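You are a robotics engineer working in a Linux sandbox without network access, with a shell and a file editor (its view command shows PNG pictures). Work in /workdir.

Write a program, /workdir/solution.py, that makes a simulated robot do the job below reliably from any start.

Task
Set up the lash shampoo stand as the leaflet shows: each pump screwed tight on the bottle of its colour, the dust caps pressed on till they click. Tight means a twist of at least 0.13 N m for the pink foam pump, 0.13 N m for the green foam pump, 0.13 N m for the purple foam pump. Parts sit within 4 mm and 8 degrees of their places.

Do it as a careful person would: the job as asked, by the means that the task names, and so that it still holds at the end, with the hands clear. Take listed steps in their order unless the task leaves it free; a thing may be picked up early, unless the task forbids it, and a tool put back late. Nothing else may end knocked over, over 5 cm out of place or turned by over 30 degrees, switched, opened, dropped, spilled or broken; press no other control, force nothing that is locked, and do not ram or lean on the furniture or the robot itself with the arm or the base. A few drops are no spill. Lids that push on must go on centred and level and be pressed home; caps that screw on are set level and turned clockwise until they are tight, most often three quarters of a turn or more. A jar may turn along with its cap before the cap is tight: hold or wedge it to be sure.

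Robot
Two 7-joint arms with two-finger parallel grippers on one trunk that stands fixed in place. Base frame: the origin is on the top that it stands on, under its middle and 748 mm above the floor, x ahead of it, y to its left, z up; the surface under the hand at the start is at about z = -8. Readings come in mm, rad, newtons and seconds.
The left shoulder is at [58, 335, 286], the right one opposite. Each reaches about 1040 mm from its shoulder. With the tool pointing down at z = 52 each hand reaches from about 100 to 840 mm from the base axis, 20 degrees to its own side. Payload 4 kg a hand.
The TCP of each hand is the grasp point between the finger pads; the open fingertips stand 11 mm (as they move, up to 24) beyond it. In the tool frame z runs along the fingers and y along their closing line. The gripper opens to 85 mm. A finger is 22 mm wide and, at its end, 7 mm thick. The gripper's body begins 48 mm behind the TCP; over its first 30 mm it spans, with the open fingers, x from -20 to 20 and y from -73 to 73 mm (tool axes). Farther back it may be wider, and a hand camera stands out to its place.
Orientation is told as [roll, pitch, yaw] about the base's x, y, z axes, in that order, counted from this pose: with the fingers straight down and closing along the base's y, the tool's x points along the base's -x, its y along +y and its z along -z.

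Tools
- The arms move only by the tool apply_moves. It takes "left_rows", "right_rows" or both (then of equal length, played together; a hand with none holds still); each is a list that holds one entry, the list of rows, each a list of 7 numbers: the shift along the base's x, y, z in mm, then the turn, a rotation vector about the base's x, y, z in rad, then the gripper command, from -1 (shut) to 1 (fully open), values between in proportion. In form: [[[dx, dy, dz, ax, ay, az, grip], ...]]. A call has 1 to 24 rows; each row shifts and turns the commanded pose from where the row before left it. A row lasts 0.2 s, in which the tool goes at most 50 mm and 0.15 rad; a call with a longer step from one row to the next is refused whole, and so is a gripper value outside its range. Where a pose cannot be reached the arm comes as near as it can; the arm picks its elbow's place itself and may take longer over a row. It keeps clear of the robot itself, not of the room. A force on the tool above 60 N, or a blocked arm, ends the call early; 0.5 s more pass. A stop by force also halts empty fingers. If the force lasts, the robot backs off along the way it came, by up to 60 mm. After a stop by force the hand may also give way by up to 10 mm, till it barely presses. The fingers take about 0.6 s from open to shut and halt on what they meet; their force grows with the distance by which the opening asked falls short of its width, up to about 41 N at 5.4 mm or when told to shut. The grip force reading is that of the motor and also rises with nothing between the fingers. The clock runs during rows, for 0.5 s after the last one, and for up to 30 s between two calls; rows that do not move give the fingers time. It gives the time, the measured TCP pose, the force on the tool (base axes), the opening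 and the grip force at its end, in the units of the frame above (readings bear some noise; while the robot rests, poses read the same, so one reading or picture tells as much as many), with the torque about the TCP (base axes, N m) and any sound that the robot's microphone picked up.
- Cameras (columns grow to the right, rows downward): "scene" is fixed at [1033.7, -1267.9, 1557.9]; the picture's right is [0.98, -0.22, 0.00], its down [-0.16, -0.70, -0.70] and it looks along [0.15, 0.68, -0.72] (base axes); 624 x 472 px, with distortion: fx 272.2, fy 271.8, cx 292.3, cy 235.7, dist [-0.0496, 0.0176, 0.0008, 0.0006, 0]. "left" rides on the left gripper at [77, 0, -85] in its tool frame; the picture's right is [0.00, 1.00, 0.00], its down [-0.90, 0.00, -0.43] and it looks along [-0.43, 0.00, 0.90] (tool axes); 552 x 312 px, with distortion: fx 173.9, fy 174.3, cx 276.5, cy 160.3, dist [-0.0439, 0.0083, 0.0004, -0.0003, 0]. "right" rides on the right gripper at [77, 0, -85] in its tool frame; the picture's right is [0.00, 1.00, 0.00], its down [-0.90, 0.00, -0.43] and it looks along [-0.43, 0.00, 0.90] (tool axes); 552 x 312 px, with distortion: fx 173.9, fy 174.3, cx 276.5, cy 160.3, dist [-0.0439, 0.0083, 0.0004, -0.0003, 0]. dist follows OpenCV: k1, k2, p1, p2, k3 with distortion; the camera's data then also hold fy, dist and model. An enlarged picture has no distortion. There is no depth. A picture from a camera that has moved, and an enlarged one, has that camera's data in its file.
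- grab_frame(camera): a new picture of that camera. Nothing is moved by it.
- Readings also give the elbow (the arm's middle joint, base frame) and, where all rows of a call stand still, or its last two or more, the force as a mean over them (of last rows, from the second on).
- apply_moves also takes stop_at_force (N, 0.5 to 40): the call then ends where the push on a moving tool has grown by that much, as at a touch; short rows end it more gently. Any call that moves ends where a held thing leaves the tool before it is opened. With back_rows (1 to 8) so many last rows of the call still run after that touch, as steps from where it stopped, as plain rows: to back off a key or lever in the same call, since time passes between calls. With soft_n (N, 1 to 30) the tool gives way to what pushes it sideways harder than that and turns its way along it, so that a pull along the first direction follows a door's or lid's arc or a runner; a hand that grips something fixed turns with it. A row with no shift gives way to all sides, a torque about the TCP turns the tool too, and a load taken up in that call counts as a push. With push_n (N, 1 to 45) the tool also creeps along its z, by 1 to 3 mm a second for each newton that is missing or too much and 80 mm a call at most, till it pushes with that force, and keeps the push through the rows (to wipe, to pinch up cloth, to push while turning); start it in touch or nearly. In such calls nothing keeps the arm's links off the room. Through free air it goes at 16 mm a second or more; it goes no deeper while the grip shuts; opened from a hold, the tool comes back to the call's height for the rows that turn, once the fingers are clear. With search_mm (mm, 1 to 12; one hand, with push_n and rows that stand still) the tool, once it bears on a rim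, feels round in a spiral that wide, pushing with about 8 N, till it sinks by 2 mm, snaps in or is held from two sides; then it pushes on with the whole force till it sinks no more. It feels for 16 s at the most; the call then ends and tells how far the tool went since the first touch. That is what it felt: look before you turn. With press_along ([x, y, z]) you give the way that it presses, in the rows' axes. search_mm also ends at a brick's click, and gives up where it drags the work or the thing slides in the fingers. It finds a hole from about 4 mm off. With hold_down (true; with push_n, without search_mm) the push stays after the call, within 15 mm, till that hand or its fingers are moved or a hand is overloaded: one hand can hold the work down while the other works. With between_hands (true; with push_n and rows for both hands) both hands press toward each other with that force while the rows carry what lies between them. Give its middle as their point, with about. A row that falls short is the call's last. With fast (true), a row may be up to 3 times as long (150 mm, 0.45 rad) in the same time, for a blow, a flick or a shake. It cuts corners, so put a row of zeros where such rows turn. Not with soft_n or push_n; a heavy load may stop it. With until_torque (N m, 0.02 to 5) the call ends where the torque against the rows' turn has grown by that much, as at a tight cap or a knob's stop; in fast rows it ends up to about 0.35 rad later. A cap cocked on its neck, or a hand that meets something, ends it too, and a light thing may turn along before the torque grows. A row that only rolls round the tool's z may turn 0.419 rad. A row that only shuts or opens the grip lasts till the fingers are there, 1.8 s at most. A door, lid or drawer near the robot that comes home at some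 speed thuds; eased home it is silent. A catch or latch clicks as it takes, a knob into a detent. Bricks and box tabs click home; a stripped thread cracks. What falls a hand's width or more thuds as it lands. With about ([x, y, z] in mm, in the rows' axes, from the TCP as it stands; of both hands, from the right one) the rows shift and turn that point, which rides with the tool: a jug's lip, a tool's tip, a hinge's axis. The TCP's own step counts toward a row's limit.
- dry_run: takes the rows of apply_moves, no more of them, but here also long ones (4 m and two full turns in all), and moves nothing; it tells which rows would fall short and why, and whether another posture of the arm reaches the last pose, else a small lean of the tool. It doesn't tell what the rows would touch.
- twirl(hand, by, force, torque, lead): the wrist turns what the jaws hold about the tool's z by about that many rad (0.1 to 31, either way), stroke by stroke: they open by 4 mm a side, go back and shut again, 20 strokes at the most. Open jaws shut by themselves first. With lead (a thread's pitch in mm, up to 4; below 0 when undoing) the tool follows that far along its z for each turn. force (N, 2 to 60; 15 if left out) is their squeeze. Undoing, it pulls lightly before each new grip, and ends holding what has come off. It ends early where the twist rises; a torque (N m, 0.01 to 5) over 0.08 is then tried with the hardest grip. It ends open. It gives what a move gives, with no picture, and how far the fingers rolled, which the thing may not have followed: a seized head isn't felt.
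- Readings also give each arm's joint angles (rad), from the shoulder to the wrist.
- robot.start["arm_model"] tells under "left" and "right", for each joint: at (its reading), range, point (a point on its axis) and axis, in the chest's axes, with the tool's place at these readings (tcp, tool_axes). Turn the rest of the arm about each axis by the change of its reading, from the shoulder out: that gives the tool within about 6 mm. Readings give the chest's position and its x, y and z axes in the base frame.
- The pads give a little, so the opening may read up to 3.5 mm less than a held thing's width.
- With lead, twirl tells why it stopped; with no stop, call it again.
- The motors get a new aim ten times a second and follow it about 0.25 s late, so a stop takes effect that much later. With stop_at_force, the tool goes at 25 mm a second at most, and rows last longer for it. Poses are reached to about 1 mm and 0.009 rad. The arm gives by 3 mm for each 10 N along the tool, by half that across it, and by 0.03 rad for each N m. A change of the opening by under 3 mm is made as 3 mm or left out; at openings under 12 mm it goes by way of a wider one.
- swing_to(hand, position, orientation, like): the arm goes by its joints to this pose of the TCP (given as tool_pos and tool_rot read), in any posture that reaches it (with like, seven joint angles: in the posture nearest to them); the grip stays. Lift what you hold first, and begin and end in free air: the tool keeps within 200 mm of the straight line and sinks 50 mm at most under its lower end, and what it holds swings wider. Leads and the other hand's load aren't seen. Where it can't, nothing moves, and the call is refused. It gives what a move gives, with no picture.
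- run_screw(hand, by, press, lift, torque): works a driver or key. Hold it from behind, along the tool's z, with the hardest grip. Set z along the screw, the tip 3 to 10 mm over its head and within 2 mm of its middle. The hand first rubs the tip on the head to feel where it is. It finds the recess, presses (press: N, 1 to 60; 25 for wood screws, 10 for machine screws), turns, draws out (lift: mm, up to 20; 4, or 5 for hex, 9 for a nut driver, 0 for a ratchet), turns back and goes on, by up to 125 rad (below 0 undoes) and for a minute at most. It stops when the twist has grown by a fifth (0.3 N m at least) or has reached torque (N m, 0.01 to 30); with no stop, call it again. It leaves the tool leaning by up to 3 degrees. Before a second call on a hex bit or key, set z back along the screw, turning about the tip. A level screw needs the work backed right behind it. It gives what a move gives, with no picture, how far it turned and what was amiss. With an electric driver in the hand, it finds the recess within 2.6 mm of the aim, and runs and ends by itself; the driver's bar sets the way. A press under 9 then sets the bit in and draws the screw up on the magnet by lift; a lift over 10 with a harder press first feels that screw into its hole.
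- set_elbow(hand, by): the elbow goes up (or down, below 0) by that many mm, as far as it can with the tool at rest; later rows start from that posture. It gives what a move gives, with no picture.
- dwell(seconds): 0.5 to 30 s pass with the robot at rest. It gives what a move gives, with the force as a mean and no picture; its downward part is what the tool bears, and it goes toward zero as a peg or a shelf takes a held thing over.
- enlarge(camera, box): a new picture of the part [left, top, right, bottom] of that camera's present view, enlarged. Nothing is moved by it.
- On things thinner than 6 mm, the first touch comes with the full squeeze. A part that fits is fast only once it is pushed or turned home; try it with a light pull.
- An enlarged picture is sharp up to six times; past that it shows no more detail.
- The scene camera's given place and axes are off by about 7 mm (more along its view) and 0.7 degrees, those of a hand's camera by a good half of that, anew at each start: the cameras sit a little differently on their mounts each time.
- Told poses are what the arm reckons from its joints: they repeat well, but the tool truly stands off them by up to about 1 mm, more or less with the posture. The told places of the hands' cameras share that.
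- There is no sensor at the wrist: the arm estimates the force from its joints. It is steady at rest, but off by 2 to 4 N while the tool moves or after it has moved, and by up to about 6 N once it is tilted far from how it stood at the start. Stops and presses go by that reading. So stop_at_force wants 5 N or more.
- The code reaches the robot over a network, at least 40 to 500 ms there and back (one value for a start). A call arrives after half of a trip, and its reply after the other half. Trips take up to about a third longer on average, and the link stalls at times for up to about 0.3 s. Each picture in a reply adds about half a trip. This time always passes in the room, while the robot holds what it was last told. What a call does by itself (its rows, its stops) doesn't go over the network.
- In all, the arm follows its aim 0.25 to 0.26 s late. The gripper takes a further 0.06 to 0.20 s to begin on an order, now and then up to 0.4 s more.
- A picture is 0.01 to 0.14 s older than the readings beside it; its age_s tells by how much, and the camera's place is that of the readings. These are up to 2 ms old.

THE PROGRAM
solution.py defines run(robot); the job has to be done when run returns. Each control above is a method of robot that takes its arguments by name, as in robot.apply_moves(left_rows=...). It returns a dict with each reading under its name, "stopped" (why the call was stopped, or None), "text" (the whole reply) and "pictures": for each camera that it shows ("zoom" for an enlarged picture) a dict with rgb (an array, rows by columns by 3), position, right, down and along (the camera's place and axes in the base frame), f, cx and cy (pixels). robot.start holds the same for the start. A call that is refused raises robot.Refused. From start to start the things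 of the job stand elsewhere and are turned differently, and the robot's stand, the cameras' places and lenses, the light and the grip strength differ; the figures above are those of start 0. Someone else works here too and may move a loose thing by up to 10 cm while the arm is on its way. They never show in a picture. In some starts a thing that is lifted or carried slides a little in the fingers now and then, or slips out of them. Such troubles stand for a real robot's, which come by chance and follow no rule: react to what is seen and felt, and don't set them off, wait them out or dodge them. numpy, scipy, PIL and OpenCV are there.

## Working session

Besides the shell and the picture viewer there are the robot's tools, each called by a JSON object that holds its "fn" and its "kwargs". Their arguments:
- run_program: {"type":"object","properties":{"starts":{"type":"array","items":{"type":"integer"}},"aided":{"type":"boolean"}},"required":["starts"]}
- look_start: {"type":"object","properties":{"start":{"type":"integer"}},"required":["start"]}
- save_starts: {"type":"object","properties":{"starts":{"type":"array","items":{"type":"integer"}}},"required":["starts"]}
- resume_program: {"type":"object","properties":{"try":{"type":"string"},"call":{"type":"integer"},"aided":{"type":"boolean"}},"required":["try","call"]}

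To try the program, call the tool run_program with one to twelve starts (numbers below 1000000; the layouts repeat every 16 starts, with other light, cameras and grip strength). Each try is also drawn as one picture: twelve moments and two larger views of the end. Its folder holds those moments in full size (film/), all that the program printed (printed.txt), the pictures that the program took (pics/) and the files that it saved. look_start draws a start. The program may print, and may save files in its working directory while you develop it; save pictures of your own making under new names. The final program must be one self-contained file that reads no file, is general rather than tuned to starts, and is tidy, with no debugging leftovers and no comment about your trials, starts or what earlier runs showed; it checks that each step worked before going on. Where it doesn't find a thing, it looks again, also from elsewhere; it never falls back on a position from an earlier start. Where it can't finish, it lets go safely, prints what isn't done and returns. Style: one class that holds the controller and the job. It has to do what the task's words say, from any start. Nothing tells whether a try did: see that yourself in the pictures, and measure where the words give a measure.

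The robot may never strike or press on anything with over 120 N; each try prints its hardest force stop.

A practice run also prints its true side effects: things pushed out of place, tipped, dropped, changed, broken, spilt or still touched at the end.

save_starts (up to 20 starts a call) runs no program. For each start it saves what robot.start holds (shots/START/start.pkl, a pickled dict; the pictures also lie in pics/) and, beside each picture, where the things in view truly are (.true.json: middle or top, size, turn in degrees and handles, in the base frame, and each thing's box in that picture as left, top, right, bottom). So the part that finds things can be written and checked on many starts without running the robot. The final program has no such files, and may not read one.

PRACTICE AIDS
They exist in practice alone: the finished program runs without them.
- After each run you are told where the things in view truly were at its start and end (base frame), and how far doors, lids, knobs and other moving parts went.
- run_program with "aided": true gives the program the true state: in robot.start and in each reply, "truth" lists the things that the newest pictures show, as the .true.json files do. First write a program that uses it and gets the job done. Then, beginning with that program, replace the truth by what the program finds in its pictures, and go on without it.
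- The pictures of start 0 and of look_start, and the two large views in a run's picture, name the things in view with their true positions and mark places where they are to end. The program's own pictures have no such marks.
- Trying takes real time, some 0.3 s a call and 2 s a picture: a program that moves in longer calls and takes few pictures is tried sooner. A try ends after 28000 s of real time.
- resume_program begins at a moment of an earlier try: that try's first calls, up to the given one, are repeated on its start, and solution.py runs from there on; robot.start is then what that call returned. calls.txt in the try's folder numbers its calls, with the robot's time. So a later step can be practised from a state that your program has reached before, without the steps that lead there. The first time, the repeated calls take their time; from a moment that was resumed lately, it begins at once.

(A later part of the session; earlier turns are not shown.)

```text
[2222 3837s cpu165]  stroke left [2. 8.] z [434.9  19.8 124.9] w 29.1 [0.35, 0.32, 0.23, 0.32, 0.32, 0.25, 0.33, 0.35] mean 0.309
[2228 3846s cpu165]  jaws 0.0 28.5 59.9
[2238 3860s cpu165]  stroke left [2. 8.] z [434.2  19.2 125.6] w 28.5 [0.27, 0.24, 0.44, 0.38, 0.31, 0.39, 0.43, 0.27] mean 0.341
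Setback: the green pump did not come tight.
[2241 3865s cpu165] back_off
[2242 3867s cpu165] == clear_hand left
[2245 3875s cpu165] == clear_hand right
Not done: pink pump, green pump, purple pump, brush, brush, cap, cap, cap.

start 57: the program ran to its end; ended at 5165 s after 3078 calls; force stops 0; side effects: none; picture: runs/030_start57/film.png
truly, at the start (base frame, mm): foamer stand middle [492.0, 14.0, 10.0], turned 141.0 degrees; pink foamer bottle middle [318.0, -132.0, 47.0], turned 17.0 degrees; green foamer bottle middle [212.0, -183.0, 47.0], turned -58.0 degrees; purple foamer bottle middle [435.0, -265.0, 47.0], turned 25.0 degrees; cleansing brush middle [238.0, -242.0, 49.0], turned 56.0 degrees; cleansing brush middle [284.0, -176.0, 49.0], turned 56.0 degrees; pink foam pump middle [725.0, 326.0, 17.0], turned 165.0 degrees; green foam pump middle [652.0, 215.0, 18.0], turned 132.0 degrees; clear dust cap middle [765.0, 184.0, 17.0], turned -136.0 degrees; purple foam pump middle [531.0, 233.0, 18.0], turned 17.0 degrees; clear dust cap middle [765.0, 255.0, 17.0], turned 55.0 degrees; pump tray middle [678.0, 253.0, 35.0], turned 52.0 degrees; lash shampoo stand leaflet middle [244.0, 154.0, 126.0], turned 54.0 degrees; bottle tray middle [310.0, -243.0, 9.0], turned 56.0 degrees; pink staff t-shirt middle [317.0, 636.0, 42.0], its own corners (two of the hem, then the upper outer ends) [[395.0, 584.0, 2.0], [297.0, 628.0, 0.0], [460.0, 687.0, 10.0], [334.0, 546.0, 0.0]], the middle of its top edge [250.0, 730.0, 3.0], 12% lying open
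truly, at the end (base frame, mm): foamer stand middle [536.0, -11.0, 10.0], turned 133.0 degrees; pink foamer bottle middle [573.0, -68.0, 49.0], turned -32.0 degrees; green foamer bottle middle [527.0, -19.0, 49.0], turned -30.0 degrees; purple foamer bottle middle [481.0, 32.0, 49.0], turned -93.0 degrees; pink foam pump middle [573.0, -68.0, 71.0], turned 26.0 degrees; green foam pump middle [527.0, -19.0, 71.0], turned -141.0 degrees; clear dust cap middle [765.0, 184.0, 17.0], turned -136.0 degrees; purple foam pump middle [481.0, 32.0, 71.0], turned 14.0 degrees; clear dust cap middle [765.0, 255.0, 17.0], turned 55.0 degrees; pink staff t-shirt middle [317.0, 636.0, 42.0], its own corners (two of the hem, then the upper outer ends) [[395.0, 584.0, 2.0], [297.0, 628.0, 0.0], [460.0, 687.0, 10.0], [334.0, 546.0, 0.0]], the middle of its top edge [250.0, 730.0, 3.0], 12% lying open; linen tub middle [324.0, 659.0, 36.0], turned 52.0 degrees
truly, parts that move: blonde brow powder case lid turns from 0 (shut) to 105 (open) degrees: -0 at the start, -0 to -0 on the way, -0 at the end; rose blush compact lid turns from 0 (shut) to 105 (open) degrees: -0 at the start, -0 to -0 on the way, -0 at the end; nude eye palette lid turns from 0 (shut) to 105 (open) degrees: 105 at the start, 105 to 105 on the way, 105 at the end
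5 89.9
[2902 4868s cpu143]  jaws 0.0 29.2 89.9
[2905 4879s cpu143]  stroke left [4.7 1. ] z [572.5 -67.4 126.5] w 29.2 [0.0] mean 0.000
[2911 4891s cpu143]  jaws 0.0 27.1 89.9
[2916 4897s cpu143]  jaws 0.0 29.2 90.0
[2926 4909s cpu143]  stroke left [2. 8.] z [573.2 -68.  124.7] w 29.2 [-0.06, 0.01, -0.14, -0.19, -0.11, 0.03, -0.13, 0.15] mean -0.055
[2932 4918s cpu143]  jaws 0.0 29.2 89.8
[2942 4931s cpu143]  stroke left [2. 8.] z [572.1 -66.8 125.8] w 29.2 [0.04, 0.02, -0.17, -0.17, -0.09, -0.08, -0.04, -0.09] mean -0.073
[2948 4941s cpu143]  jaws 0.0 28.8 85.0
[2958 4954s cpu143]  stroke left [2. 8.] z [572.2 -68.2 127.1] w 28.8 [0.07, -0.03, -0.09, -0.26, -0.07, -0.02, -0.07, -0.06] mean -0.066
Setback: the pink pump did not come tight.
[2961 4960s cpu143] back_off
[2962 4962s cpu145] == install purple pump
[2962 4962s cpu145] locate purple pump
[2969 4978s cpu145]  recognise purple pump 4.0 [2965, 2969] True 0.36 col 1.00 [479.5  30.5  84. ] moved [ 2.  -1.7 -2.9] err [ 0.5 -0.5  1.5] tilt 0/0 yaw 88.0
[2969 4978s cpu145] screw purple pump
[2973 4990s cpu145]  stand moved 2.6 score 0.53 err [-0.  -0.4 -0.1] tilt 0/0 yaw 133.0
[2977 4996s cpu145]  jaws 0.0 20.5 90.2
[2982 5002s cpu145]  jaws 0.0 29.2 90.2
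[2985 5013s cpu145]  stroke left [4.7 1. ] z [480.2  30.7 126.4] w 29.2 [-0.1] mean -0.100
[2991 5024s cpu145]  jaws 0.0 27.6 89.6
[2994 5035s cpu145]  stroke left [4.7 1. ] z [481.6  30.  128.7] w 26.9 [-0.16] mean -0.160
[3000 5047s cpu145]  jaws 0.0 26.0 89.7
[3005 5053s cpu145]  jaws 0.0 28.8 89.8
[3008 5064s cpu145]  stroke left [4.7 1. ] z [480.1  31.1 127.6] w 28.8 [-0.15] mean -0.150
[3014 5075s cpu145]  jaws 0.0 27.1 89.7
[3019 5081s cpu145]  jaws 0.0 29.2 90.0
[3029 5094s cpu145]  stroke left [2. 8.] z [482.   31.1 127.3] w 29.2 [-0.21, -0.3, 0.04, -0.09, -0.15, -0.13, -0.14, -0.01] mean -0.124
[3035 5103s cpu145]  jaws 0.0 26.5 89.3
[3040 5108s cpu145]  jaws 0.0 29.2 89.7
[3050 5121s cpu145]  stroke left [2. 8.] z [480.2  30.8 126.7] w 29.2 [0.0, 0.01, 0.05, 0.01, -0.09, -0.19, -0.23, -0.18] mean -0.078
[3056 5130s cpu145]  jaws 0.0 27.1 89.9
[3061 5137s cpu145]  jaws 0.0 29.7 89.3
[3071 5150s cpu145]  stroke left [2. 8.] z [480.6  31.8 125.7] w 29.7 [-0.35, -0.06, -0.2, -0.03, -0.27, -0.13, -0.11, -0.26] mean -0.176
Setback: the purple pump did not come tight.
[3074 5155s cpu145] back_off
[3075 5157s cpu145] == clear_hand left
[3078 5165s cpu145] == clear_hand right
Not done: pink pump, green pump, purple pump, brush, brush, cap, cap, cap.

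start 58: the simulator could not run this start; take another

start 59: the program ran to its end; ended at 2442 s after 1255 calls; force stops 0; side effects: none; picture: runs/030_start59/film.png
truly, at the start (base frame, mm): foamer stand middle [490.0, -33.0, 9.0], turned -139.0 degrees; pink foamer bottle middle [309.0, -136.0, 46.0], turned 89.0 degrees; green foamer bottle middle [499.0, -262.0, 46.0], turned -132.0 degrees; purple foamer bottle middle [313.0, -342.0, 46.0], turned -25.0 degrees; cleansing brush middle [282.0, -263.0, 48.0], turned 55.0 degrees; cleansing brush middle [328.0, -198.0, 48.0], turned 55.0 degrees; pink foam pump middle [696.0, 371.0, 17.0], turned -49.0 degrees; clear dust cap middle [696.0, 89.0, 16.0], turned -65.0 degrees; green foam pump middle [609.0, 108.0, 11.0], turned -86.0 degrees; clear dust cap middle [780.0, 146.0, 16.0], turned -85.0 degrees; purple foam pump middle [690.0, 194.0, 17.0], turned 26.0 degrees; clear dust cap middle [760.0, 239.0, 16.0], turned 65.0 degrees; lash shampoo stand leaflet middle [300.0, 149.0, 125.0], turned 57.0 degrees; bottle tray middle [354.0, -265.0, 8.0], turned 55.0 degrees; pump tray middle [700.0, 204.0, 34.0], turned 51.0 degrees
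truly, at the end (base frame, mm): foamer stand middle [499.0, -31.0, 9.0], turned -141.0 degrees; pink foamer bottle middle [560.0, 3.0, 48.0], turned 2.0 degrees; green foamer bottle middle [507.0, -40.0, 48.0], turned -80.0 degrees; purple foamer bottle middle [455.0, -84.0, 48.0], turned -2.0 degrees; cleansing brush middle [454.0, -31.0, 50.0], turned -136.0 degrees; cleansing brush middle [507.0, 13.0, 50.0], turned 124.0 degrees; pink foam pump middle [560.0, 3.0, 70.0], turned -56.0 degrees; clear dust cap middle [507.0, -40.0, 116.0], turned -69.0 degrees; green foam pump middle [507.0, -40.0, 70.0], turned 164.0 degrees; clear dust cap middle [455.0, -84.0, 116.0], turned -96.0 degrees; purple foam pump middle [455.0, -84.0, 70.0], turned 12.0 degrees; clear dust cap middle [560.0, 3.0, 116.0], turned 66.0 degrees; pink staff t-shirt middle [351.0, 603.0, 41.0], its own corners (two of the hem, then the upper outer ends) [[430.0, 551.0, 1.0], [331.0, 595.0, -1.0], [495.0, 653.0, 10.0], [368.0, 513.0, -1.0]], the middle of its top edge [286.0, 698.0, 3.0], 12% lying open; linen tub middle [359.0, 626.0, 35.0], turned 51.0 degrees; bottle tray middle [354.0, -265.0, 8.0], turned 55.0 degrees
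truly, parts that move: rose blush compact lid turns from 0 (shut) to 105 (open) degrees: -0 at the start, -0 to -0 on the way, -0 at the end; blonde brow powder case lid turns from 0 (shut) to 105 (open) degrees: 13.6 at the start, 13.6 to 13.6 on the way, 13.6 at the end; nude eye palette lid turns from 0 (shut) to 105 (open) degrees: 93.7 at the start, 93.7 to 93.7 on the way, 93.7 at the end
62 sl12 side1 d6 c1.8 [ 0.  0. 45.]
[1187 2316s cpu115]    dry run refused left [ 329.2 -197.   111.4] left hand would fall short: row 17, 18, 19, 20, 21, 22, 23, 24 (row 17: joint 1 at its end (1 is at the shoulder); short by 45.0 mm and 0.035 rad; another posture of the arm reaches the last pose)
[1191 2327s cpu115] confirm 0.34 moved [0.2 1.2 0.3] err [ 0.8  1.1 -0.1] tilt 0/0 yaw 55.0
[1196 2335s cpu115] jaws 1.0 12.7 74.4
[1198 2337s cpu116] hold slid 1.7 scores 0.13 0.14 w 12.7 err [ 0.8  0.6 -0.6] tilt 1/0 yaw 54.0
[1198 2337s cpu116] carry left
[1201 2345s cpu116]  hold slid 1.2 scores 0.20 0.21 w 12.7 err [ 0.2  0.1 -0.8] tilt 1/1 yaw 124.0
[1202 2345s cpu116]  stand moved 0.4 score 0.37 err [-0.1  0.7 -0.1] tilt 0/0 yaw -141.0
[1202 2345s cpu116] insert left
[1204 2351s cpu116]     ! ['stopped in row 6 (left hand): F'] [507.1, 13.2, 68.4] [-0.1, 1.0, -1.1]
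[1205 2353s cpu116]     ! ['stopped in row 2 (left hand): F'] [507.3, 13.0, 68.4] [-0.2, 0.8, -1.3]
[1205 2353s cpu116] let_go left
[1208 2358s cpu116] locate brush
[1214 2364s cpu116]  recognise brush 4.0 [1211, 1214] True 0.42 col 1.00 [507.6  13.4  60.1] moved [-0.9  1.9  0.6] err [0.6 0.4 0.3] tilt 0/0 yaw 124.0
[1214 2364s cpu116] == install brush
[1214 2364s cpu116] locate brush
[1223 2382s cpu117]  recognise brush 4.0 [1220, 1223] True 0.45 col 1.00 [ 282.5 -262.9   57.9] moved [0.1 0.2 0.6] err [0.5 0.1 0.1] tilt 0/0 yaw 55.0
[1223 2382s cpu117] grasp right st62 sl24 side-1 d6 c1.9 [ 0.  0. 45.]
[1226 2390s cpu117] confirm 0.44 moved [-0.1 -0.2  0. ] err [ 0.4 -0.1  0.1] tilt 0/0 yaw 55.0
[1232 2400s cpu117] jaws 1.0 12.7 74.8
[1234 2402s cpu118] hold slid 0.9 scores 0.23 0.28 w 12.7 err [ 0.3 -0.3  0.1] tilt 0/0 yaw 54.0
[1234 2402s cpu118] carry right
[1238 2413s cpu118]  hold slid 0.8 scores 0.23 0.30 w 12.7 err [ 0.9 -0.5 -1.4] tilt 0/0 yaw -136.0
[1239 2413s cpu118]  stand moved 0.3 score 0.60 err [ 0.2 -0.2 -0.1] tilt 0/0 yaw -140.0
[1239 2413s cpu118] insert right
[1243 2422s cpu118]     ! ['stopped in row 6 (right hand): F'] [452.5, -28.3, 69.1] [-1.0, 1.5, 1.7]
[1244 2423s cpu118]     ! ['stopped in row 2 (right hand): F'] [452.5, -28.3, 69.0] [-1.9, 1.8, 0.4]
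[1244 2423s cpu118] let_go right
[1247 2428s cpu118] locate brush
[1253 2436s cpu118]  recognise brush 4.0 [1250, 1253] True 0.46 col 1.00 [454.8 -31.   59.5] moved [-0.8 -0.1  0.4] err [ 0.8  0.  -0.3] tilt 0/0 yaw -136.0
[1253 2436s cpu118] == clear_hand left
[1253 2436s cpu118] == clear_hand right
The stand is set up.
```

```bash
cd /workdir; ls; wc -l src/*; cat mk.sh; ls runs | tail -30; df -h . | tail -1; free -m
```

```text
__pycache__
base.py
build.sh
exp.py
mk.sh
mont.py
pics
runs
shots
solution.py
src
start0
tmp
   390 src/00_head.py
   235 src/10_motion.py
   150 src/20_grasp.py
   100 src/30_camera.py
   109 src/35_fit.py
    61 src/38_depth.py
   145 src/40_find.py
   154 src/45_locate.py
   188 src/50_handle.py
   146 src/60_job.py
    36 src/dev_exp.py
   112 src/dev_log.py
    17 src/dev_truth.py
    11 src/x0.py
    19 src/x1.py
    30 src/x2.py
  1903 total
#!/bin/bash
# ./mk.sh            dev build;  ./mk.sh final ; ./mk.sh RUN CALL  resume build
cd /workdir/src
if [ "$1" = final ]; then cat [0-9]*.py > ../solution.py
else cat [0-9]*.py dev_log.py > ../solution.py; [ -n "$2" ] && echo "RESUME = ('$1', $2)" >> ../solution.py; fi
python3 -m py_compile ../solution.py && wc -l ../solution.py
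027_start22
027_start23
027_start24
027_start25
027_start26
027_start27
027_start28
028_start32
028_start33
028_start36
028_start37
028_start40
028_start42
028_start45
028_start47
028_start62
029_start32
029_start33
030_start48
030_start49
030_start50
030_start51
030_start52
030_start53
030_start54
030_start55
030_start56
030_start57
030_start58
030_start59
/dev/vda        252G  3.0G   79G   4% /
               total        used        free      shared  buff/cache   available
Mem:            3984         368        3566          13         291        3616
Swap:              0           0           0
```

```bash
cd /workdir; cat src/00_head.py src/10_motion.py
```

```text
"""Sets up the lash shampoo stand in the leaflet's order: bottles, pumps, dust caps, brushes.

Lengths are in mm, angles in rad. Poses are 4 x 4 matrices in the base frame. Every loose part
is a body of revolution, given by its foot point and its axis; a "station" is a distance from
the foot along that axis.
"""
import contextlib
import functools
import itertools
import re
from types import SimpleNamespace as Record

import cv2
import numpy as np
from scipy import ndimage
from scipy.optimize import least_squares
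from scipy.spatial import ConvexHull
from scipy.spatial.transform import Rotation

HANDS = ("left", "right")
COLOURS = ("pink", "green", "purple")
UP = np.array([0.0, 0.0, 1.0])
TOOL_DOWN = np.diag([-1.0, 1.0, -1.0])
UPPER_ARM, FOREARM, WRIST_TO_TCP = 420.8, 314.3, 309.5

# A hand camera in its tool frame (right, down, along, place), and a line of sight that clears the fingers.
CAMERA_MOUNT = np.array([[0, -0.9027, -0.4303, 77], [1, 0, 0, 0], [0, -0.4303, 0.9027, -85], [0, 0, 0, 1.0]])
SIGHT_LINE = np.array([-0.2, 0.0, 0.98])
PICTURE_SIZE = (552, 312)
# The survey goes on at a height above all that stands on the table; its stops are x, y and an outward lean.
SAFE_HEIGHT = 340.0
SURVEY_STOPS = {
    "left": ((330, 300, 0), (440, 480, 0), (480, 340, 0), (600, 480, 0.2), (740, 400, 0.35), (620, 290, 0.2),
             (720, 180, 0.35), (520, 160, 0)),
    "right": ((230, -390, 0), (250, -250, 0), (400, -380, 0), (400, -190, -0.1), (560, -240, 0.1), (660, -110, 0.3),
              (480, -60, 0), (330, -70, 0)),
}

# Maps of the table top cover these x and y.
MAP_CELL = 2.0
MAP_X, MAP_Y = np.arange(40, 1120, MAP_CELL), np.arange(-560, 860, MAP_CELL)

# The stand, in a frame on the middle of its top.
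STAND_SIZE = np.array([210.0, 90.0, 32.0])
POCKETS = ((-68.0, 12.0), (0.0, 12.0), (68.0, 12.0))
DOTS = ((-68.0, -26.0), (0.0, -26.0), (68.0, -26.0))
BRUSH_HOLES = ((-34.0, -28.0), (34.0, -28.0))
POCKET_RADIUS, DOT_RADIUS, BRUSH_HOLE_RADIUS, POCKET_DEPTH = 20.7, 5.0, 5.3, 24.5

# The trays, in a frame on the table under their middle.
TRAY_SIZE, TRAY_FLOOR, TRAY_RIM = np.array([250.0, 280.0]), 6.0, 12.0
RACK_SIZE, RACK_Y, RACK_HOLES, RACK_HOLE_RADIUS = np.array([220.0, 44.0, 82.0]), 70.0, (-72.0, 0.0, 72.0), 11.5
SOCKETS, SOCKET_RADII, SOCKET_HEIGHT = ((-40.0, 60.0), (40.0, 60.0)), (6.2, 10.0), 30.0

# The leaflet's board, in a frame under the middle of its lower edge.
LEAFLET_SIZE, LEAFLET_SLOPE = np.array([420.0, 297.0, 8.0]), np.radians(63)

# Each kind of part as a stack of cylinders: first station, last station, radius.
SHAPES = {
    "bottle": ((0, 80, 20.0), (80, 95, 15.0)),
    "pump": ((0, 52, 2.1), (52, 68, 10.0), (68, 86.5, 18.5), (86.5, 93.5, 14.6), (93.5, 115, 13.0)),
    "cap": ((0, 34, 17.5),),
    "brush": ((0, 78, 5.0), (78, 98, 7.5)),
}
# The same more finely, for the cameras: station, radius, and whether that circle shows as a line.
PROFILES = {
    "bottle": ((0, 18, 0), (2, 19.8, 0), (37, 20.1, 1), (67, 20.1, 1), (75.3, 19.8, 0), (79, 18.3, 0), (81, 14.3, 0),
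               (95, 14.7, 0), (95, 11.8, 1)),
    "pump": ((0, 2.2, 1), (53, 2.3, 0), (53, 4.3, 1), (62.5, 10, 0), (68.5, 10, 0), (68.5, 18.5, 1), (85, 18.7, 0),
             (86, 17.9, 0), (86, 14.8, 1), (92.2, 14.7, 0), (93, 13.6, 0), (93, 7, 0), (104.7, 7, 0),
             (104.7, 10.3, 1), (113.8, 10.4, 0)),
    "cap": ((0, 17.3, 1), (33.2, 17.1, 1)),
    "brush": ((0, 3.2, 0), (58, 4.8, 1), (75.7, 5.2, 1), (88.7, 7.6, 0), (94, 7, 0), (98, 3.2, 0)),
}
# How each kind may rest: the station by which it is spotted, its height over the table, the axis's upward part.
RESTS = {
    "bottle": ((86, 90, 1.0), (19, 23, 0.0)),
    "pump": ((77, 23, 0.0), (77, 23, -0.3), (77, 91, 1.0), (77, 41, -1.0)),
    "cap": ((33, 36, 1.0), (17, 20, 0.0)),
    "brush": ((88, 94, 1.0), (50, 8, 0.0)),
}
# The same for a part that has fallen onto other things or leans on them.
ODD_RESTS = {
    "bottle": ((86, 118, 1.0), (86, 105, 0.9), (86, 75, 0.7), (86, 50, 0.35), (19, 52, 0.0), (19, 45, -0.4), (19, 80, -1.0)),
    "pump": ((77, 25, -0.6), (77, 35, -0.85), (77, 45, 0.5), (77, 52, 0.0), (77, 60, -0.7), (77, 80, 0.85), (77, 102, 0.0),
             (77, 112, 0.85), (77, 118, 0.3), (77, 105, -0.8)),
    "cap": ((33, 65, 1.0), (17, 50, 0.0), (33, 115, 1.0), (17, 100, 0.0), (33, 141, 1.0), (17, 125, 0.0)),
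    "brush": ((50, 37, 0.0), (50, 24, 0.35), (50, 24, -0.35), (50, 45, 0.75), (50, 45, -0.75), (50, 75, 0.8), (50, 95, 0.0)),
}
# The hue of each colour, as the angle of (red, blue) against green.
HUES = {"pink": 0.1, "green": -2.25, "purple": 0.95}
# Where the pads may take each kind: station, width there, reluctance. Only the first serves to fit it.
HOLDS = {
    "bottle": ((62.0, 40.0, 0.0), (40.0, 40.0, 0.5), (88.0, 30.0, 2.0), (15.0, 40.0, 2.0)),
    "pump": ((77.5, 37.0, 0.0), (109.0, 20.5, 3.5), (38.0, 4.5, 3.5), (15.0, 4.5, 4.5)),
    "cap": ((21.0, 35.0, 0.0), (13.0, 35.0, 0.5)),
    "brush": ((62.0, 11.0, 0.0), (40.0, 10.0, 1.0), (15.0, 9.0, 2.0)),
}
CAP_FLIP = np.array([[1, 0, 0, 0], [0, -1, 0, 0], [0, 0, -1, 33.2], [0, 0, 0, 1]])
SQUEEZE = {"bottle": 10.0, "pump": 10.0, "cap": 4.5, "brush": 10.0}
# Each kind's seat: the height of its foot over the stand's top, and the way down to it from where it first enters.
SEAT_HEIGHT = {"bottle": -24.5, "pump": -8.5, "cap": 74.0, "brush": -24.0}
SEAT_WAY = {"bottle": 24.5, "pump": 79.0, "cap": 29.0, "brush": 24.0}
HOVER, PUSH_WAY = 14.0, 40.0
# A pump is turned by its shoulder while the fingertips bear on its collar, which jams the bottle in its pocket.
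THREAD_TRAVEL, THREAD_TURNS, COLLAR_TOP, SHOULDER_WIDTH = 4.0, 1.5, 86.5, 29.2
TIGHT_TWIST, SCREW_PUSH, CAP_PUSH = 0.13, 45.0, 42.0
# Scores of a fit from which a thing may be there, and from which it is taken to be there.
HINT, SEEN = 0.1, 0.2
ATTEMPTS = 9


class Trouble(Exception):
    """A step did not work out."""


def unit(v):
    v = np.asarray(v, float)
    return v / np.maximum(np.linalg.norm(v, axis=-1, keepdims=True), 1e-9)


def norm(v):
    return np.linalg.norm(v, axis=-1)


def turn_matrix(rotvec):
    rotvec = np.asarray(rotvec, float)
    return Rotation.from_rotvec(rotvec.reshape(-1, 3)).as_matrix().reshape(rotvec.shape[:-1] + (3, 3))


def yaw_matrix(angle):
    return turn_matrix(np.multiply.outer(angle, UP))


def heading(angle):
    return np.stack([np.cos(angle), np.sin(angle), np.zeros_like(angle, float)], -1)


def make_pose(position, axes):
    position, axes = np.asarray(position, float), np.asarray(axes, float)
    pose = np.zeros(np.broadcast_shapes(position.shape[:-1], axes.shape[:-2]) + (4, 4))
    pose[..., :3, :3], pose[..., :3, 3], pose[..., 3, 3] = axes, position, 1.0
    return pose


def shifted(pose, by):
    return make_pose(pose[..., :3, 3] + by, pose[..., :3, :3])


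def transform(pose, points):
    """Points (n x 3) given in the frame of each pose, in the outer frame."""
    return np.asarray(points, float) @ np.swapaxes(pose[..., :3, :3], -1, -2) + pose[..., None, :3, 3]


def axis_frame(axis):
    """Axes whose z is the given one and whose x is as near to straight up as it can be."""
    x = UP - axis * axis[2] if abs(axis[2]) < 0.95 else np.array([1.0, 0, 0]) - axis * axis[0]
    x = unit(x)
    return np.stack([x, np.cross(axis, x), axis], -1)


def turn_between(poses, pose):
    """The angles by which poses are turned from another."""
    return np.arccos(np.clip(((poses[..., :3, :3] * pose[:3, :3]).sum((-2, -1)) - 1) / 2, -1, 1))


def distinct(options, pose_of, count):
    """The first options whose poses differ clearly from those before them."""
    chosen = []
    for option in options:
        pose = pose_of(option)
        if len(chosen) < count and all(turn_between(pose, other) > 0.25 or norm(pose[:3, 3] - other[:3, 3]) > 60 for other in chosen):
            chosen.append(pose)
            yield option


def blend(start, goal, steps, extra_turns=0):
    """Poses from start (step 0) to goal (step 1): a shift, a tilt and a turn about the vertical."""
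    change = goal[:3, :3] @ start[:3, :3].T
    quaternion = Rotation.from_matrix(change).as_quat(canonical=True)
    angle = 2 * np.arctan2(quaternion[2], quaternion[3])
    tilt = turn_matrix(np.outer(steps, Rotation.from_matrix(yaw_matrix(-angle) @ change).as_rotvec()))
    axes = yaw_matrix(steps * (angle + 2 * np.pi * extra_turns)) @ tilt @ start[:3, :3]
    return make_pose(start[:3, 3] + np.outer(steps, goal[:3, 3] - start[:3, 3]), axes)


def pose_steps(path):
    """Shifts and rotation vectors between successive poses."""
    turns = path[1:, :3, :3] @ np.swapaxes(path[:-1, :3, :3], -1, -2)
    return np.hstack([np.diff(path[:, :3, 3], axis=0), Rotation.from_matrix(turns).as_rotvec()])


def paced(poses_at, stride):
    """The poses, without the first, that cut a move into rows and start and end it gently."""
    rough = pose_steps(poses_at(np.linspace(0, 1, 9)))
    count = int(np.ceil(8 * 1.2 * max(norm(rough[:, :3]).max() / stride, norm(rough[:, 3:]).max() / 0.14)))
    weights = np.r_[0.45, np.ones(count - 1), 0.45] if count > 2 else np.ones(max(count, 1))
    return poses_at(np.cumsum(weights) / weights.sum())


def leg(start, goal, extra_turns=0, stride=40.0):
    return paced(lambda steps: blend(start, goal, steps, extra_turns), stride)


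def fingertip(opening):
    """How far the fingertips stand beyond the TCP."""
    return np.sqrt(57.0 ** 2 - (opening / 2 - 5.8) ** 2) - 32.6


def hand_spheres(opening):
    """Spheres (x, y, z, radius) in the tool frame that cover the fingers, hand, camera and wrist."""
    half, tip = opening / 2, fingertip(opening)
    finger = [(x, half + 3.5, tip - back, 3.6) for x in (-8, 0, 8) for back in (3, 11)]
    finger += [(x, half + 6, tip - back, 6.5) for x in (-5, 5) for back in (20, 31)]
    finger += [(x, half + 11, tip - 45, 13) for x in (-7, 7)]
    finger += [(0, (half + 78) / 2, tip - 60, 14), (0, 53 + opening / 8, -68, 13), (0, 24, -72, 24)]
    body = [(0, 0, -70, 22), (0, 0, -102, 42), (-42, 0, -100, 24), (80, 0, -90, 20), (56, 0, -106, 16),
            (64, -28, -135, 24), (64, 0, -135, 24), (64, 28, -135, 24), (48, 0, -165, 24)]
    body += [(0, 0, z, 44) for z in (-140, -180, -220, -260)] + [(0, 0, -305, 54)]
    return np.array(finger + [(x, -y, z, r) for x, y, z, r in finger] + body, float)


@functools.cache
def part_spheres(kind):
    """Spheres (x, y, z, radius) in a part's own frame that roughly fill it."""
    spheres = []
    for first, last, radius in SHAPES[kind]:
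        inset = min(radius, (last - first) / 2)
        count = int((last - first - 2 * inset) / 10) + 2
        spheres += [(0, 0, s, radius) for s in np.unique(np.linspace(first + inset, last - inset, count))]
    return np.array(spheres, float)


def placed(pose, spheres):
    return np.column_stack([transform(pose, spheres[:, :3]), spheres[:, 3]])


def ring(x, y, z, radius):
    """Points and tangents (n x 6) of a level circle."""
    out = heading(np.linspace(0, 2 * np.pi, int(8 + 1.6 * radius), endpoint=False))
    return np.hstack([(x, y, z) + radius * out, np.cross(UP, out)])


def rectangle(x, y, z, size):
    """Points and tangents (n x 6) of a level rectangle."""
    corners = (x, y, z) + np.array([(-1, -1, 0), (1, -1, 0), (1, 1, 0), (-1, 1, 0)]) * (size[0] / 2, size[1] / 2, 0)
    return np.array([(*point, *unit(b - a)) for a, b in zip(corners, np.roll(corners, -1, 0))
                     for point in np.linspace(a, b, int(norm(b - a) / 8))[1:-1]])


def leaflet_board():
    axes = turn_matrix([LEAFLET_SLOPE, 0, 0])
    return make_pose(axes[:, 1] * LEAFLET_SIZE[1] / 2, axes)


@functools.cache
def fixed_boxes(kind):
    """The boxes that make up the stand, a tray or the leaflet: the pose of each one's middle and half its size."""
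    def box(x, y, top, size):
        return make_pose([x, y, top - size[2] / 2], np.eye(3)), np.array(size) / 2

    if kind == "stand":
        return [box(0, 0, 0, STAND_SIZE)]
    if kind == "leaflet":
        return [(leaflet_board(), LEAFLET_SIZE / 2), box(0, 160, 220, (LEAFLET_SIZE[0], 70, 220))]
    if kind == "sockets":
        return [box(x, y, SOCKET_HEIGHT, (18, 18, SOCKET_HEIGHT)) for x, y in SOCKETS]
    if kind == "rack":
        legs = [box(side * (RACK_SIZE[0] / 2 - 2), RACK_Y, RACK_SIZE[2], (4, *RACK_SIZE[1:])) for side in (-1, 1)]
        return legs + [box(0, RACK_Y, RACK_SIZE[2], (*RACK_SIZE[:2], 4))]
    boxes = [box(0, 0, TRAY_FLOOR, (*TRAY_SIZE, TRAY_FLOOR))]
    for side in (-1, 1):
        boxes += [box(side * (TRAY_SIZE[0] / 2 - 2), 0, TRAY_RIM, (4, TRAY_SIZE[1], TRAY_RIM)),
                  box(0, side * (TRAY_SIZE[1] / 2 - 2), TRAY_RIM, (TRAY_SIZE[0], 4, TRAY_RIM))]
    return boxes


@functools.cache
def fixed_edges(kind):
    """The edges of the stand, a tray or the leaflet that show from above, in its own frame."""
    if kind == "leaflet":
        edges = rectangle(0, 0, 0, LEAFLET_SIZE)
        return np.hstack([transform(leaflet_board(), edges[:, :3]), edges[:, 3:] @ leaflet_board()[:3, :3].T])
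    if kind == "stand":
        circles = ((POCKETS, POCKET_RADIUS), (DOTS, DOT_RADIUS), (BRUSH_HOLES, BRUSH_HOLE_RADIUS))
        return np.vstack([rectangle(0, 0, 0, STAND_SIZE)]
                         + [ring(x, y, 0, radius) for places, radius in circles for x, y in places])
    if kind == "sockets":
        return np.vstack([ring(x, y, SOCKET_HEIGHT, radius) for x, y in SOCKETS for radius in SOCKET_RADII])
    if kind == "rack":
        return np.vstack([rectangle(0, RACK_Y, RACK_SIZE[2], RACK_SIZE)]
                         + [ring(x, RACK_Y, RACK_SIZE[2], RACK_HOLE_RADIUS) for x in RACK_HOLES])
    return np.vstack([rectangle(0, 0, TRAY_RIM, TRAY_SIZE), rectangle(0, 0, TRAY_RIM, TRAY_SIZE - 6),
                      rectangle(0, 0, 0, TRAY_SIZE)])


def part_edges(kind, eye):
    """The outline and the lines of a part that an eye sees; all in the part's frame."""
    profile = np.array(PROFILES[kind], float)
    stations, radii = np.r_[0, profile[:, 0], profile[-1, 0]], np.r_[0, profile[:, 1], 0]
    rise, flare = np.diff(stations), np.diff(radii)
    # A band of the surface faces the eye where rise * (eye . outward) exceeds its limit.
    limits = rise * radii[:-1] + flare * (eye[2] - stations[:-1])
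    edges = []
    for k, (station, radius, shows) in enumerate(profile):
        circle = ring(0, 0, station, radius)
        faces = np.outer(circle[:, :2] @ eye[:2] / radius, rise[k:k + 2]) > limits[k:k + 2]
        convex = rise[k] * flare[k + 1] < flare[k] * rise[k + 1]
        edges.append(circle[faces.any(1) & (bool(shows) | (convex & ~faces.all(1)))])
        if abs(limits[k]) < rise[k] * norm(eye[:2]) and rise[k] > 2:
            share = ((np.arange(rise[k] // 2) + 0.5) / (rise[k] // 2))[:, None]
            half_angle = np.arccos(limits[k] / (rise[k] * norm(eye[:2])))
            for out in heading(np.arctan2(eye[1], eye[0]) + np.array([half_angle, -half_angle])):
                along = rise[k] * UP + flare[k] * out
                points = stations[k] * UP + radii[k] * out + share * along
< truncated lines 316-336 >
    return np.dstack([np.cos(hue - HUES[colour]) for colour in COLOURS]), strength[..., None]


def colour_map(rgb):
    """Per pixel: how much it looks like each of the colours, from 0 to 1."""
    likeness, strength = hue_map(rgb)
    return np.clip((strength - 0.18) / 0.14, 0, 1) * np.clip((likeness - 0.85) / 0.09, 0, 1)


def peaks(scores, apart, count):
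    """Row and column of the highest local tops of a map."""
    tops = np.argwhere((scores == ndimage.maximum_filter(scores, int(2 * apart / MAP_CELL))) & (scores > 0))
    return tops[np.argsort(-scores[tuple(tops.T)])[:count]]


def sample(image, pixels):
    """Values of an image at pixels (n x m x 2); zero outside it."""
    return cv2.remap(image, pixels.astype(np.float32), None, cv2.INTER_LINEAR)


def level_freedom(shift, rise, turn=0.0, tilt=0.0):
    """The shifts and turns, one to a row, by which a thing on the table may be off."""
    sizes = np.array([shift, shift, rise, tilt, tilt, turn], float)
    return np.diag(sizes)[sizes > 0]


def twisted(pose, twist, about):
    """A pose after a shift and a turn (six numbers) about a point."""
    axes = turn_matrix(twist[3:])
    return make_pose(about + twist[:3] - axes @ about, axes) @ pose


class LashStandJob:
    """The robot's controller and the job."""

    def __init__(self, robot):
        self.robot = robot
        self.state = dict(robot.start)
        self.opening = {hand: 85.0 for hand in HANDS}
        self.held = {hand: None for hand in HANDS}
        self.parked = set()
        self.table = SAFE_HEIGHT - 60
        self.fixed = {}
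        self.parts = [Record(kind=kind, colour=colour, foot=None, axis=UP, seat=None, seen_at=None, tried=[],
                             missed_at=None, in_doubt=False, fast=False, failures=0)
                      for kind, colours in (("bottle", COLOURS), ("pump", COLOURS), ("brush", (None,) * 2), ("cap", (None,) * 3))
                      for colour in colours]
        self.pockets = {}
        self.clicks = 0
        self.field = None
        self.lenses = {hand: {key: picture[key] for key in ("f", "cx", "cy")} for hand, picture in robot.start["pictures"].items()}
        self.camera_error = {hand: np.eye(4) for hand in HANDS}
        self.random = np.random.default_rng(0)

    # ------------------------------------------------------------------ robot

    def call(self, control, **arguments):
        reply = getattr(self.robot, control)(**arguments)
        self.state.update(reply)
        self.clicks += bool(re.search(r"heard:.*(snap|click)", reply["text"]))
        return reply

    def pose(self, hand):
        axes = Rotation.from_euler("xyz", self.state[hand + "_tool_rot"]).as_matrix() @ TOOL_DOWN
        return make_pose(self.state[hand + "_tool_pos"], axes)

    def rows(self, hand, steps):
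        grip = float(np.clip(self.opening[hand] / 42.5 - 1, -1, 1))
        return {hand + "_rows": [[[float(v) for v in step] + [grip] for step in steps]]}

    def play(self, hand, steps, **options):
        """Runs rows in as many calls as it takes and returns the last reply."""
        for chunk in np.array_split(np.asarray(steps, float), -(-len(steps) // 24)):
            reply = self.call("apply_moves", **self.rows(hand, chunk), **options)
            if reply["stopped"]:
                break
        self.check_grip(hand)
        return reply

    def check_grip(self, hand):
        held = self.held[hand]
        if held and self.state[hand + "_opening"] < held.opening - 2.5:
            held.part.seen_at, self.held[hand] = self.pose(hand)[:3, 3], None
            raise Trouble(f"the {self.name(held.part)} slipped out of the fingers")

    @staticmethod
    def name(part):
        return f"{part.colour} {part.kind}" if part.colour else part.kind

    def set_jaws(self, hand, opening):
        self.opening[hand] = float(np.clip(opening, 0, 85))
        self.play(hand, np.zeros((1, 6)))
        return self.state[hand + "_opening"]

    def move(self, hand, goal, stride=40.0, **options):
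        """Moves straight to a pose nearby."""
        start = self.pose(hand)
        return self.play(hand, pose_steps(np.concatenate([[start], leg(start, goal, stride=stride)])), **options)

    def lower(self, hand, goal, force=6.0):
        """Moves straight toward a pose till the tool meets something; tells whether it did."""
        for _ in range(4):
            before = self.pose(hand)[:3, 3]
            if not self.move(hand, goal, 10.0, stop_at_force=force)["stopped"]:
                return False
            pushed = -np.dot(self.state[hand + "_contact_force"], unit(goal[:3, 3] - before))
            if norm(self.pose(hand)[:3, 3] - before) < 1.0 or pushed > force + 6:
                break
        return True

    def settle(self, hand, goal):
        """Moves to a pose and takes out what the arm misses it by."""
        for _ in range(3):
            self.move(hand, goal, 25.0)
            miss = pose_steps(np.array([self.pose(hand), goal]))[0]
            if norm(miss[:3]) < 0.35 and norm(miss[3:]) < 0.005:
                break

    # ------------------------------------------------------------------ reach and room

    def shoulder(self, hand):
        return np.array(self.state["chest position"]) + (60.0, 330.0 if hand == "left" else -330.0, 0.0)

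    def forearm(self, hand, wrist):
        """The elbow, up and a little out, and the forearm's axes (as rows) for places of the wrist."""
        line = wrist - self.shoulder(hand)
        reach, ahead = norm(line), unit(line)
        along = np.minimum((reach ** 2 + UPPER_ARM ** 2 - FOREARM ** 2) / (2 * reach), UPPER_ARM - 0.5)
        left = unit(np.cross(UP, ahead))
        bulge = unit(np.cross(ahead, left) + (0.35 if hand == "left" else -0.35) * left)
        upper = along[..., None] * ahead + np.sqrt(UPPER_ARM ** 2 - along ** 2)[..., None] * bulge
        fore, hinge = unit(line - upper), np.cross(bulge, ahead)
        return self.shoulder(hand) + upper, np.stack([np.cross(hinge, fore), hinge, fore], -2)

    def posture(self, hand, poses):
        """The arm's reach, elbow and three wrist angles for tool poses."""
        wrist = poses[..., :3, 3] - WRIST_TO_TCP * poses[..., :3, 2]
        elbow, axes = self.forearm(hand, wrist)
        local = axes @ poses[..., :3, :3]
        return Record(reach=norm(wrist - self.shoulder(hand)), wrist=wrist, elbow=elbow,
                      twist=np.arctan2(local[..., 1, 2], local[..., 0, 2]),
                      bend=np.arccos(np.clip(local[..., 2, 2], -1, 1)),
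                      roll=np.arctan2(-local[..., 2, 1], local[..., 2, 0]))

    def swing(self, hand, start, goal):
        """The poses, without the first, of a move that changes the wrist's place and angles evenly."""
        arm = self.posture(hand, np.array([start, goal]))
        line = arm.wrist - self.shoulder(hand)
        ends = np.stack([norm(line[:, :2]), np.arctan2(line[:, 1], line[:, 0]), line[:, 2],
                         arm.twist, arm.bend, arm.roll + np.pi], 1)

        def poses_at(steps):
            between = ends[0] + np.outer(steps, ends[1] - ends[0])
            wrist = self.shoulder(hand) + between[:, :1] * heading(between[:, 1]) + between[:, 2:3] * UP
            axes = np.swapaxes(self.forearm(hand, wrist)[1], 1, 2) @ Rotation.from_euler("ZYZ", between[:, 3:]).as_matrix()
            return make_pose(wrist + WRIST_TO_TCP * axes[:, :, 2], axes)

        return paced(poses_at, 40.0)

    @staticmethod
    def strain(posture):
        """Zero for an easy posture, rising to one at the joints' ends."""
        return np.max([np.zeros_like(posture.reach), (posture.reach - 670) / 58, (340 - posture.reach) / 75,
                       (posture.bend - 1.65) / 0.33, (0.55 - posture.bend) / 0.35,
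                       (np.abs(posture.twist) - 1.6) / 1.0], axis=0)

    def boxes(self, skip):
        return [(pose @ middle, half) for kind, pose in self.fixed.items() if kind not in skip
                for middle, half in fixed_boxes(kind)["floor" in skip and kind.endswith("tray"):]]

    def overhang(self, points):
        """How far points lie outside the stretch of table on which the things of the job stand."""
        corners = np.vstack([transform(pose, half * np.array([(-1, -1, 0), (1, -1, 0), (1, 1, 0), (-1, 1, 0)]))
                             for pose, half in self.boxes(())])
        sides = ConvexHull(corners[:, :2]).equations
        return (points[..., :2] @ sides[:, :2].T + sides[:, 2]).max(-1)

    def gaps(self, points, skip=()):
        """Distance from points to the nearest thing in the room but for the parts, or named things, to skip."""
        flat = points.reshape(-1, 3)
        gap = flat[:, 2] - (-np.inf if "floor" in skip else self.table)
        if self.field is not None:
            cells = np.rint((flat - self.field.origin) / self.field.cell).astype(int)
            inside = np.all((cells >= 0) & (cells < self.field.distance.shape), axis=1)
            gap[inside] = np.minimum(gap[inside], self.field.distance[tuple(cells[inside].T)])
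        low = np.flatnonzero(flat[:, 2] < self.table + 380)
        near, near_gap = flat[low], gap[low]
        for pose, half in self.boxes(skip):
            outside = np.abs((near - pose[:3, 3]) @ pose[:3, :3]) - half
            near_gap = np.minimum(near_gap, norm(np.maximum(outside, 0)) + np.minimum(outside.max(1), 0))
        for part in self.parts:
            if part.foot is None or any(part is other for other in skip):
                continue
            close = np.flatnonzero(norm(near - part.foot) < 210)
            station = (near[close] - part.foot) @ part.axis
            radial = norm(near[close] - part.foot - np.outer(station, part.axis))
            for first, last, radius in SHAPES[part.kind]:
                a, b = np.maximum(first - station, station - last), radial - radius
                distance = np.hypot(np.maximum(a, 0), np.maximum(b, 0)) + np.minimum(np.maximum(a, b), 0)
                near_gap[close] = np.minimum(near_gap[close], distance)
        gap[low] = near_gap
        return gap.reshape(points.shape[:-1])

    def room(self, hand, poses, opening, skip=(), load=None):
        """Least gap around hand, forearm and load (spheres in the tool frame) at each pose.

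        The farther a piece is from the fingertips, the more it is asked to keep away."""
        spheres = hand_spheres(opening)
        radii = spheres[:, 3] + np.clip(-spheres[:, 2] - 25, 0, 200) * 0.05
        if load is not None:
            spheres, radii = np.vstack([spheres, load]), np.r_[radii, load[:, 3]]
        arm = self.posture(hand, poses)
        share = np.array([0.15, 0.3, 0.5, 0.75])[:, None]
        forearm = arm.wrist[..., None, :] * (1 - share) + arm.elbow[..., None, :] * share
        points = np.concatenate([transform(poses, spheres[:, :3]), forearm], -2)
        return (self.gaps(points, skip) - np.r_[radii, 60, 60, 65, 65]).min(-1)

    def load(self, hand):
        held = self.held[hand]
        return placed(held.in_hand, part_spheres(held.part.kind)) if held else np.zeros((0, 4))

    # ------------------------------------------------------------------ routes

    def within_reach(self, hand, pose):
        """The pose, shifted level toward or away from the shoulder as far as the arm needs."""
        line = self.posture(hand, pose).wrist - self.shoulder(hand)
        level = norm(line[:2])
        limits = np.sqrt(np.maximum(np.array([330.0, 705.0]) ** 2 - line[2] ** 2, 150.0 ** 2))
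        return shifted(pose, np.r_[line[:2] / level, 0] * (np.clip(level, *limits) - level))

    def routes(self, hand, start, goal, opening, load, upright):
        """Yields free ways between two poses, first the low ones that keep a load over the table."""
        ends = np.array([start, goal])
        wanted = min(14.0, self.room(hand, ends, opening, load=load).min() - 1.5)
        hardest = max(1.0, self.strain(self.posture(hand, ends)).max() + 0.02)
        loaded = len(load) > 0
        for leeway, lift in itertools.product((30, 120, np.inf) if loaded else (np.inf,), (None, 0, 30, 60, 120, 190, 270)):
            first, last = ends if lift is None else (
                self.within_reach(hand, shifted(end, UP * (ends[:, 2, 3].max() + lift - end[2, 3]))) for end in ends)
            middles = [leg(first, last, turns) for turns in ((0, -1, 1) if upright else (0,))]
            if not upright:
                middles.append(self.swing(hand, first, last))
            for middle in middles:
                path = np.concatenate([[start], leg(start, first), middle, leg(last, goal)])
                if loaded and self.overhang(path[:, :3, 3]).max() > max(*self.overhang(ends[:, :3, 3]), -90) + leeway:
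                    continue
                arm = self.posture(hand, path)
                if (self.strain(arm).max() <= hardest and np.abs(np.diff(arm.roll)).max() < np.pi
                        and self.room(hand, path, opening, load=load).min() >= wanted):
                    yield path

    def can_follow(self, hand, path):
        keep = np.unique(np.rint(np.linspace(0, len(path) - 1, 25)).astype(int))
        try:
            return "fall short" not in self.robot.dry_run(**self.rows(hand, pose_steps(path[keep])))["text"]
        except self.robot.Refused:
            return False

    def go(self, hand, goal, then=()):
        """Goes by a free way to a pose from which the arm can go on through the poses in 'then'.

        Tells whether there was such a way."""
        held, load = self.held[hand], self.load(hand)
        opening = max(self.opening[hand], self.state[hand + "_opening"])
        upright = bool(held) and min((end @ held.in_hand)[2, 2] for end in (self.pose(hand), goal)) > 0.9
        onward = [leg(a, b) for a, b in zip([goal, *then], then)]
        for path in itertools.islice(self.routes(hand, self.pose(hand), goal, opening, load, upright), 4):
            if self.can_follow(hand, np.concatenate([path] + onward)):
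                steps = pose_steps(path)
                steps = steps[(norm(steps[:, :3]) > 0.01) | (norm(steps[:, 3:]) > 1e-4)]
                if len(steps) and self.play(hand, steps)["stopped"]:
                    raise Trouble(f"the {hand} arm was stopped on its way: {self.state['stopped']}")
                return True
        return False

    def park(self, hand):
        """Takes a hand out to its side, clear of the other one."""
        side = 1 if hand == "left" else -1
        if hand not in self.parked:
            if not self.go(hand, make_pose([330, side * 520, SAFE_HEIGHT + 20], yaw_matrix(side * 1.6) @ TOOL_DOWN)):
                raise Trouble(f"the {hand} arm found no way out to its side")
            self.parked.add(hand)

    def travel(self, hand, goal, then=()):
        """Like go, with the other hand out of the way."""
        self.park(HANDS[hand == "left"])
        self.parked.discard(hand)
        return self.go(hand, goal, then)
```

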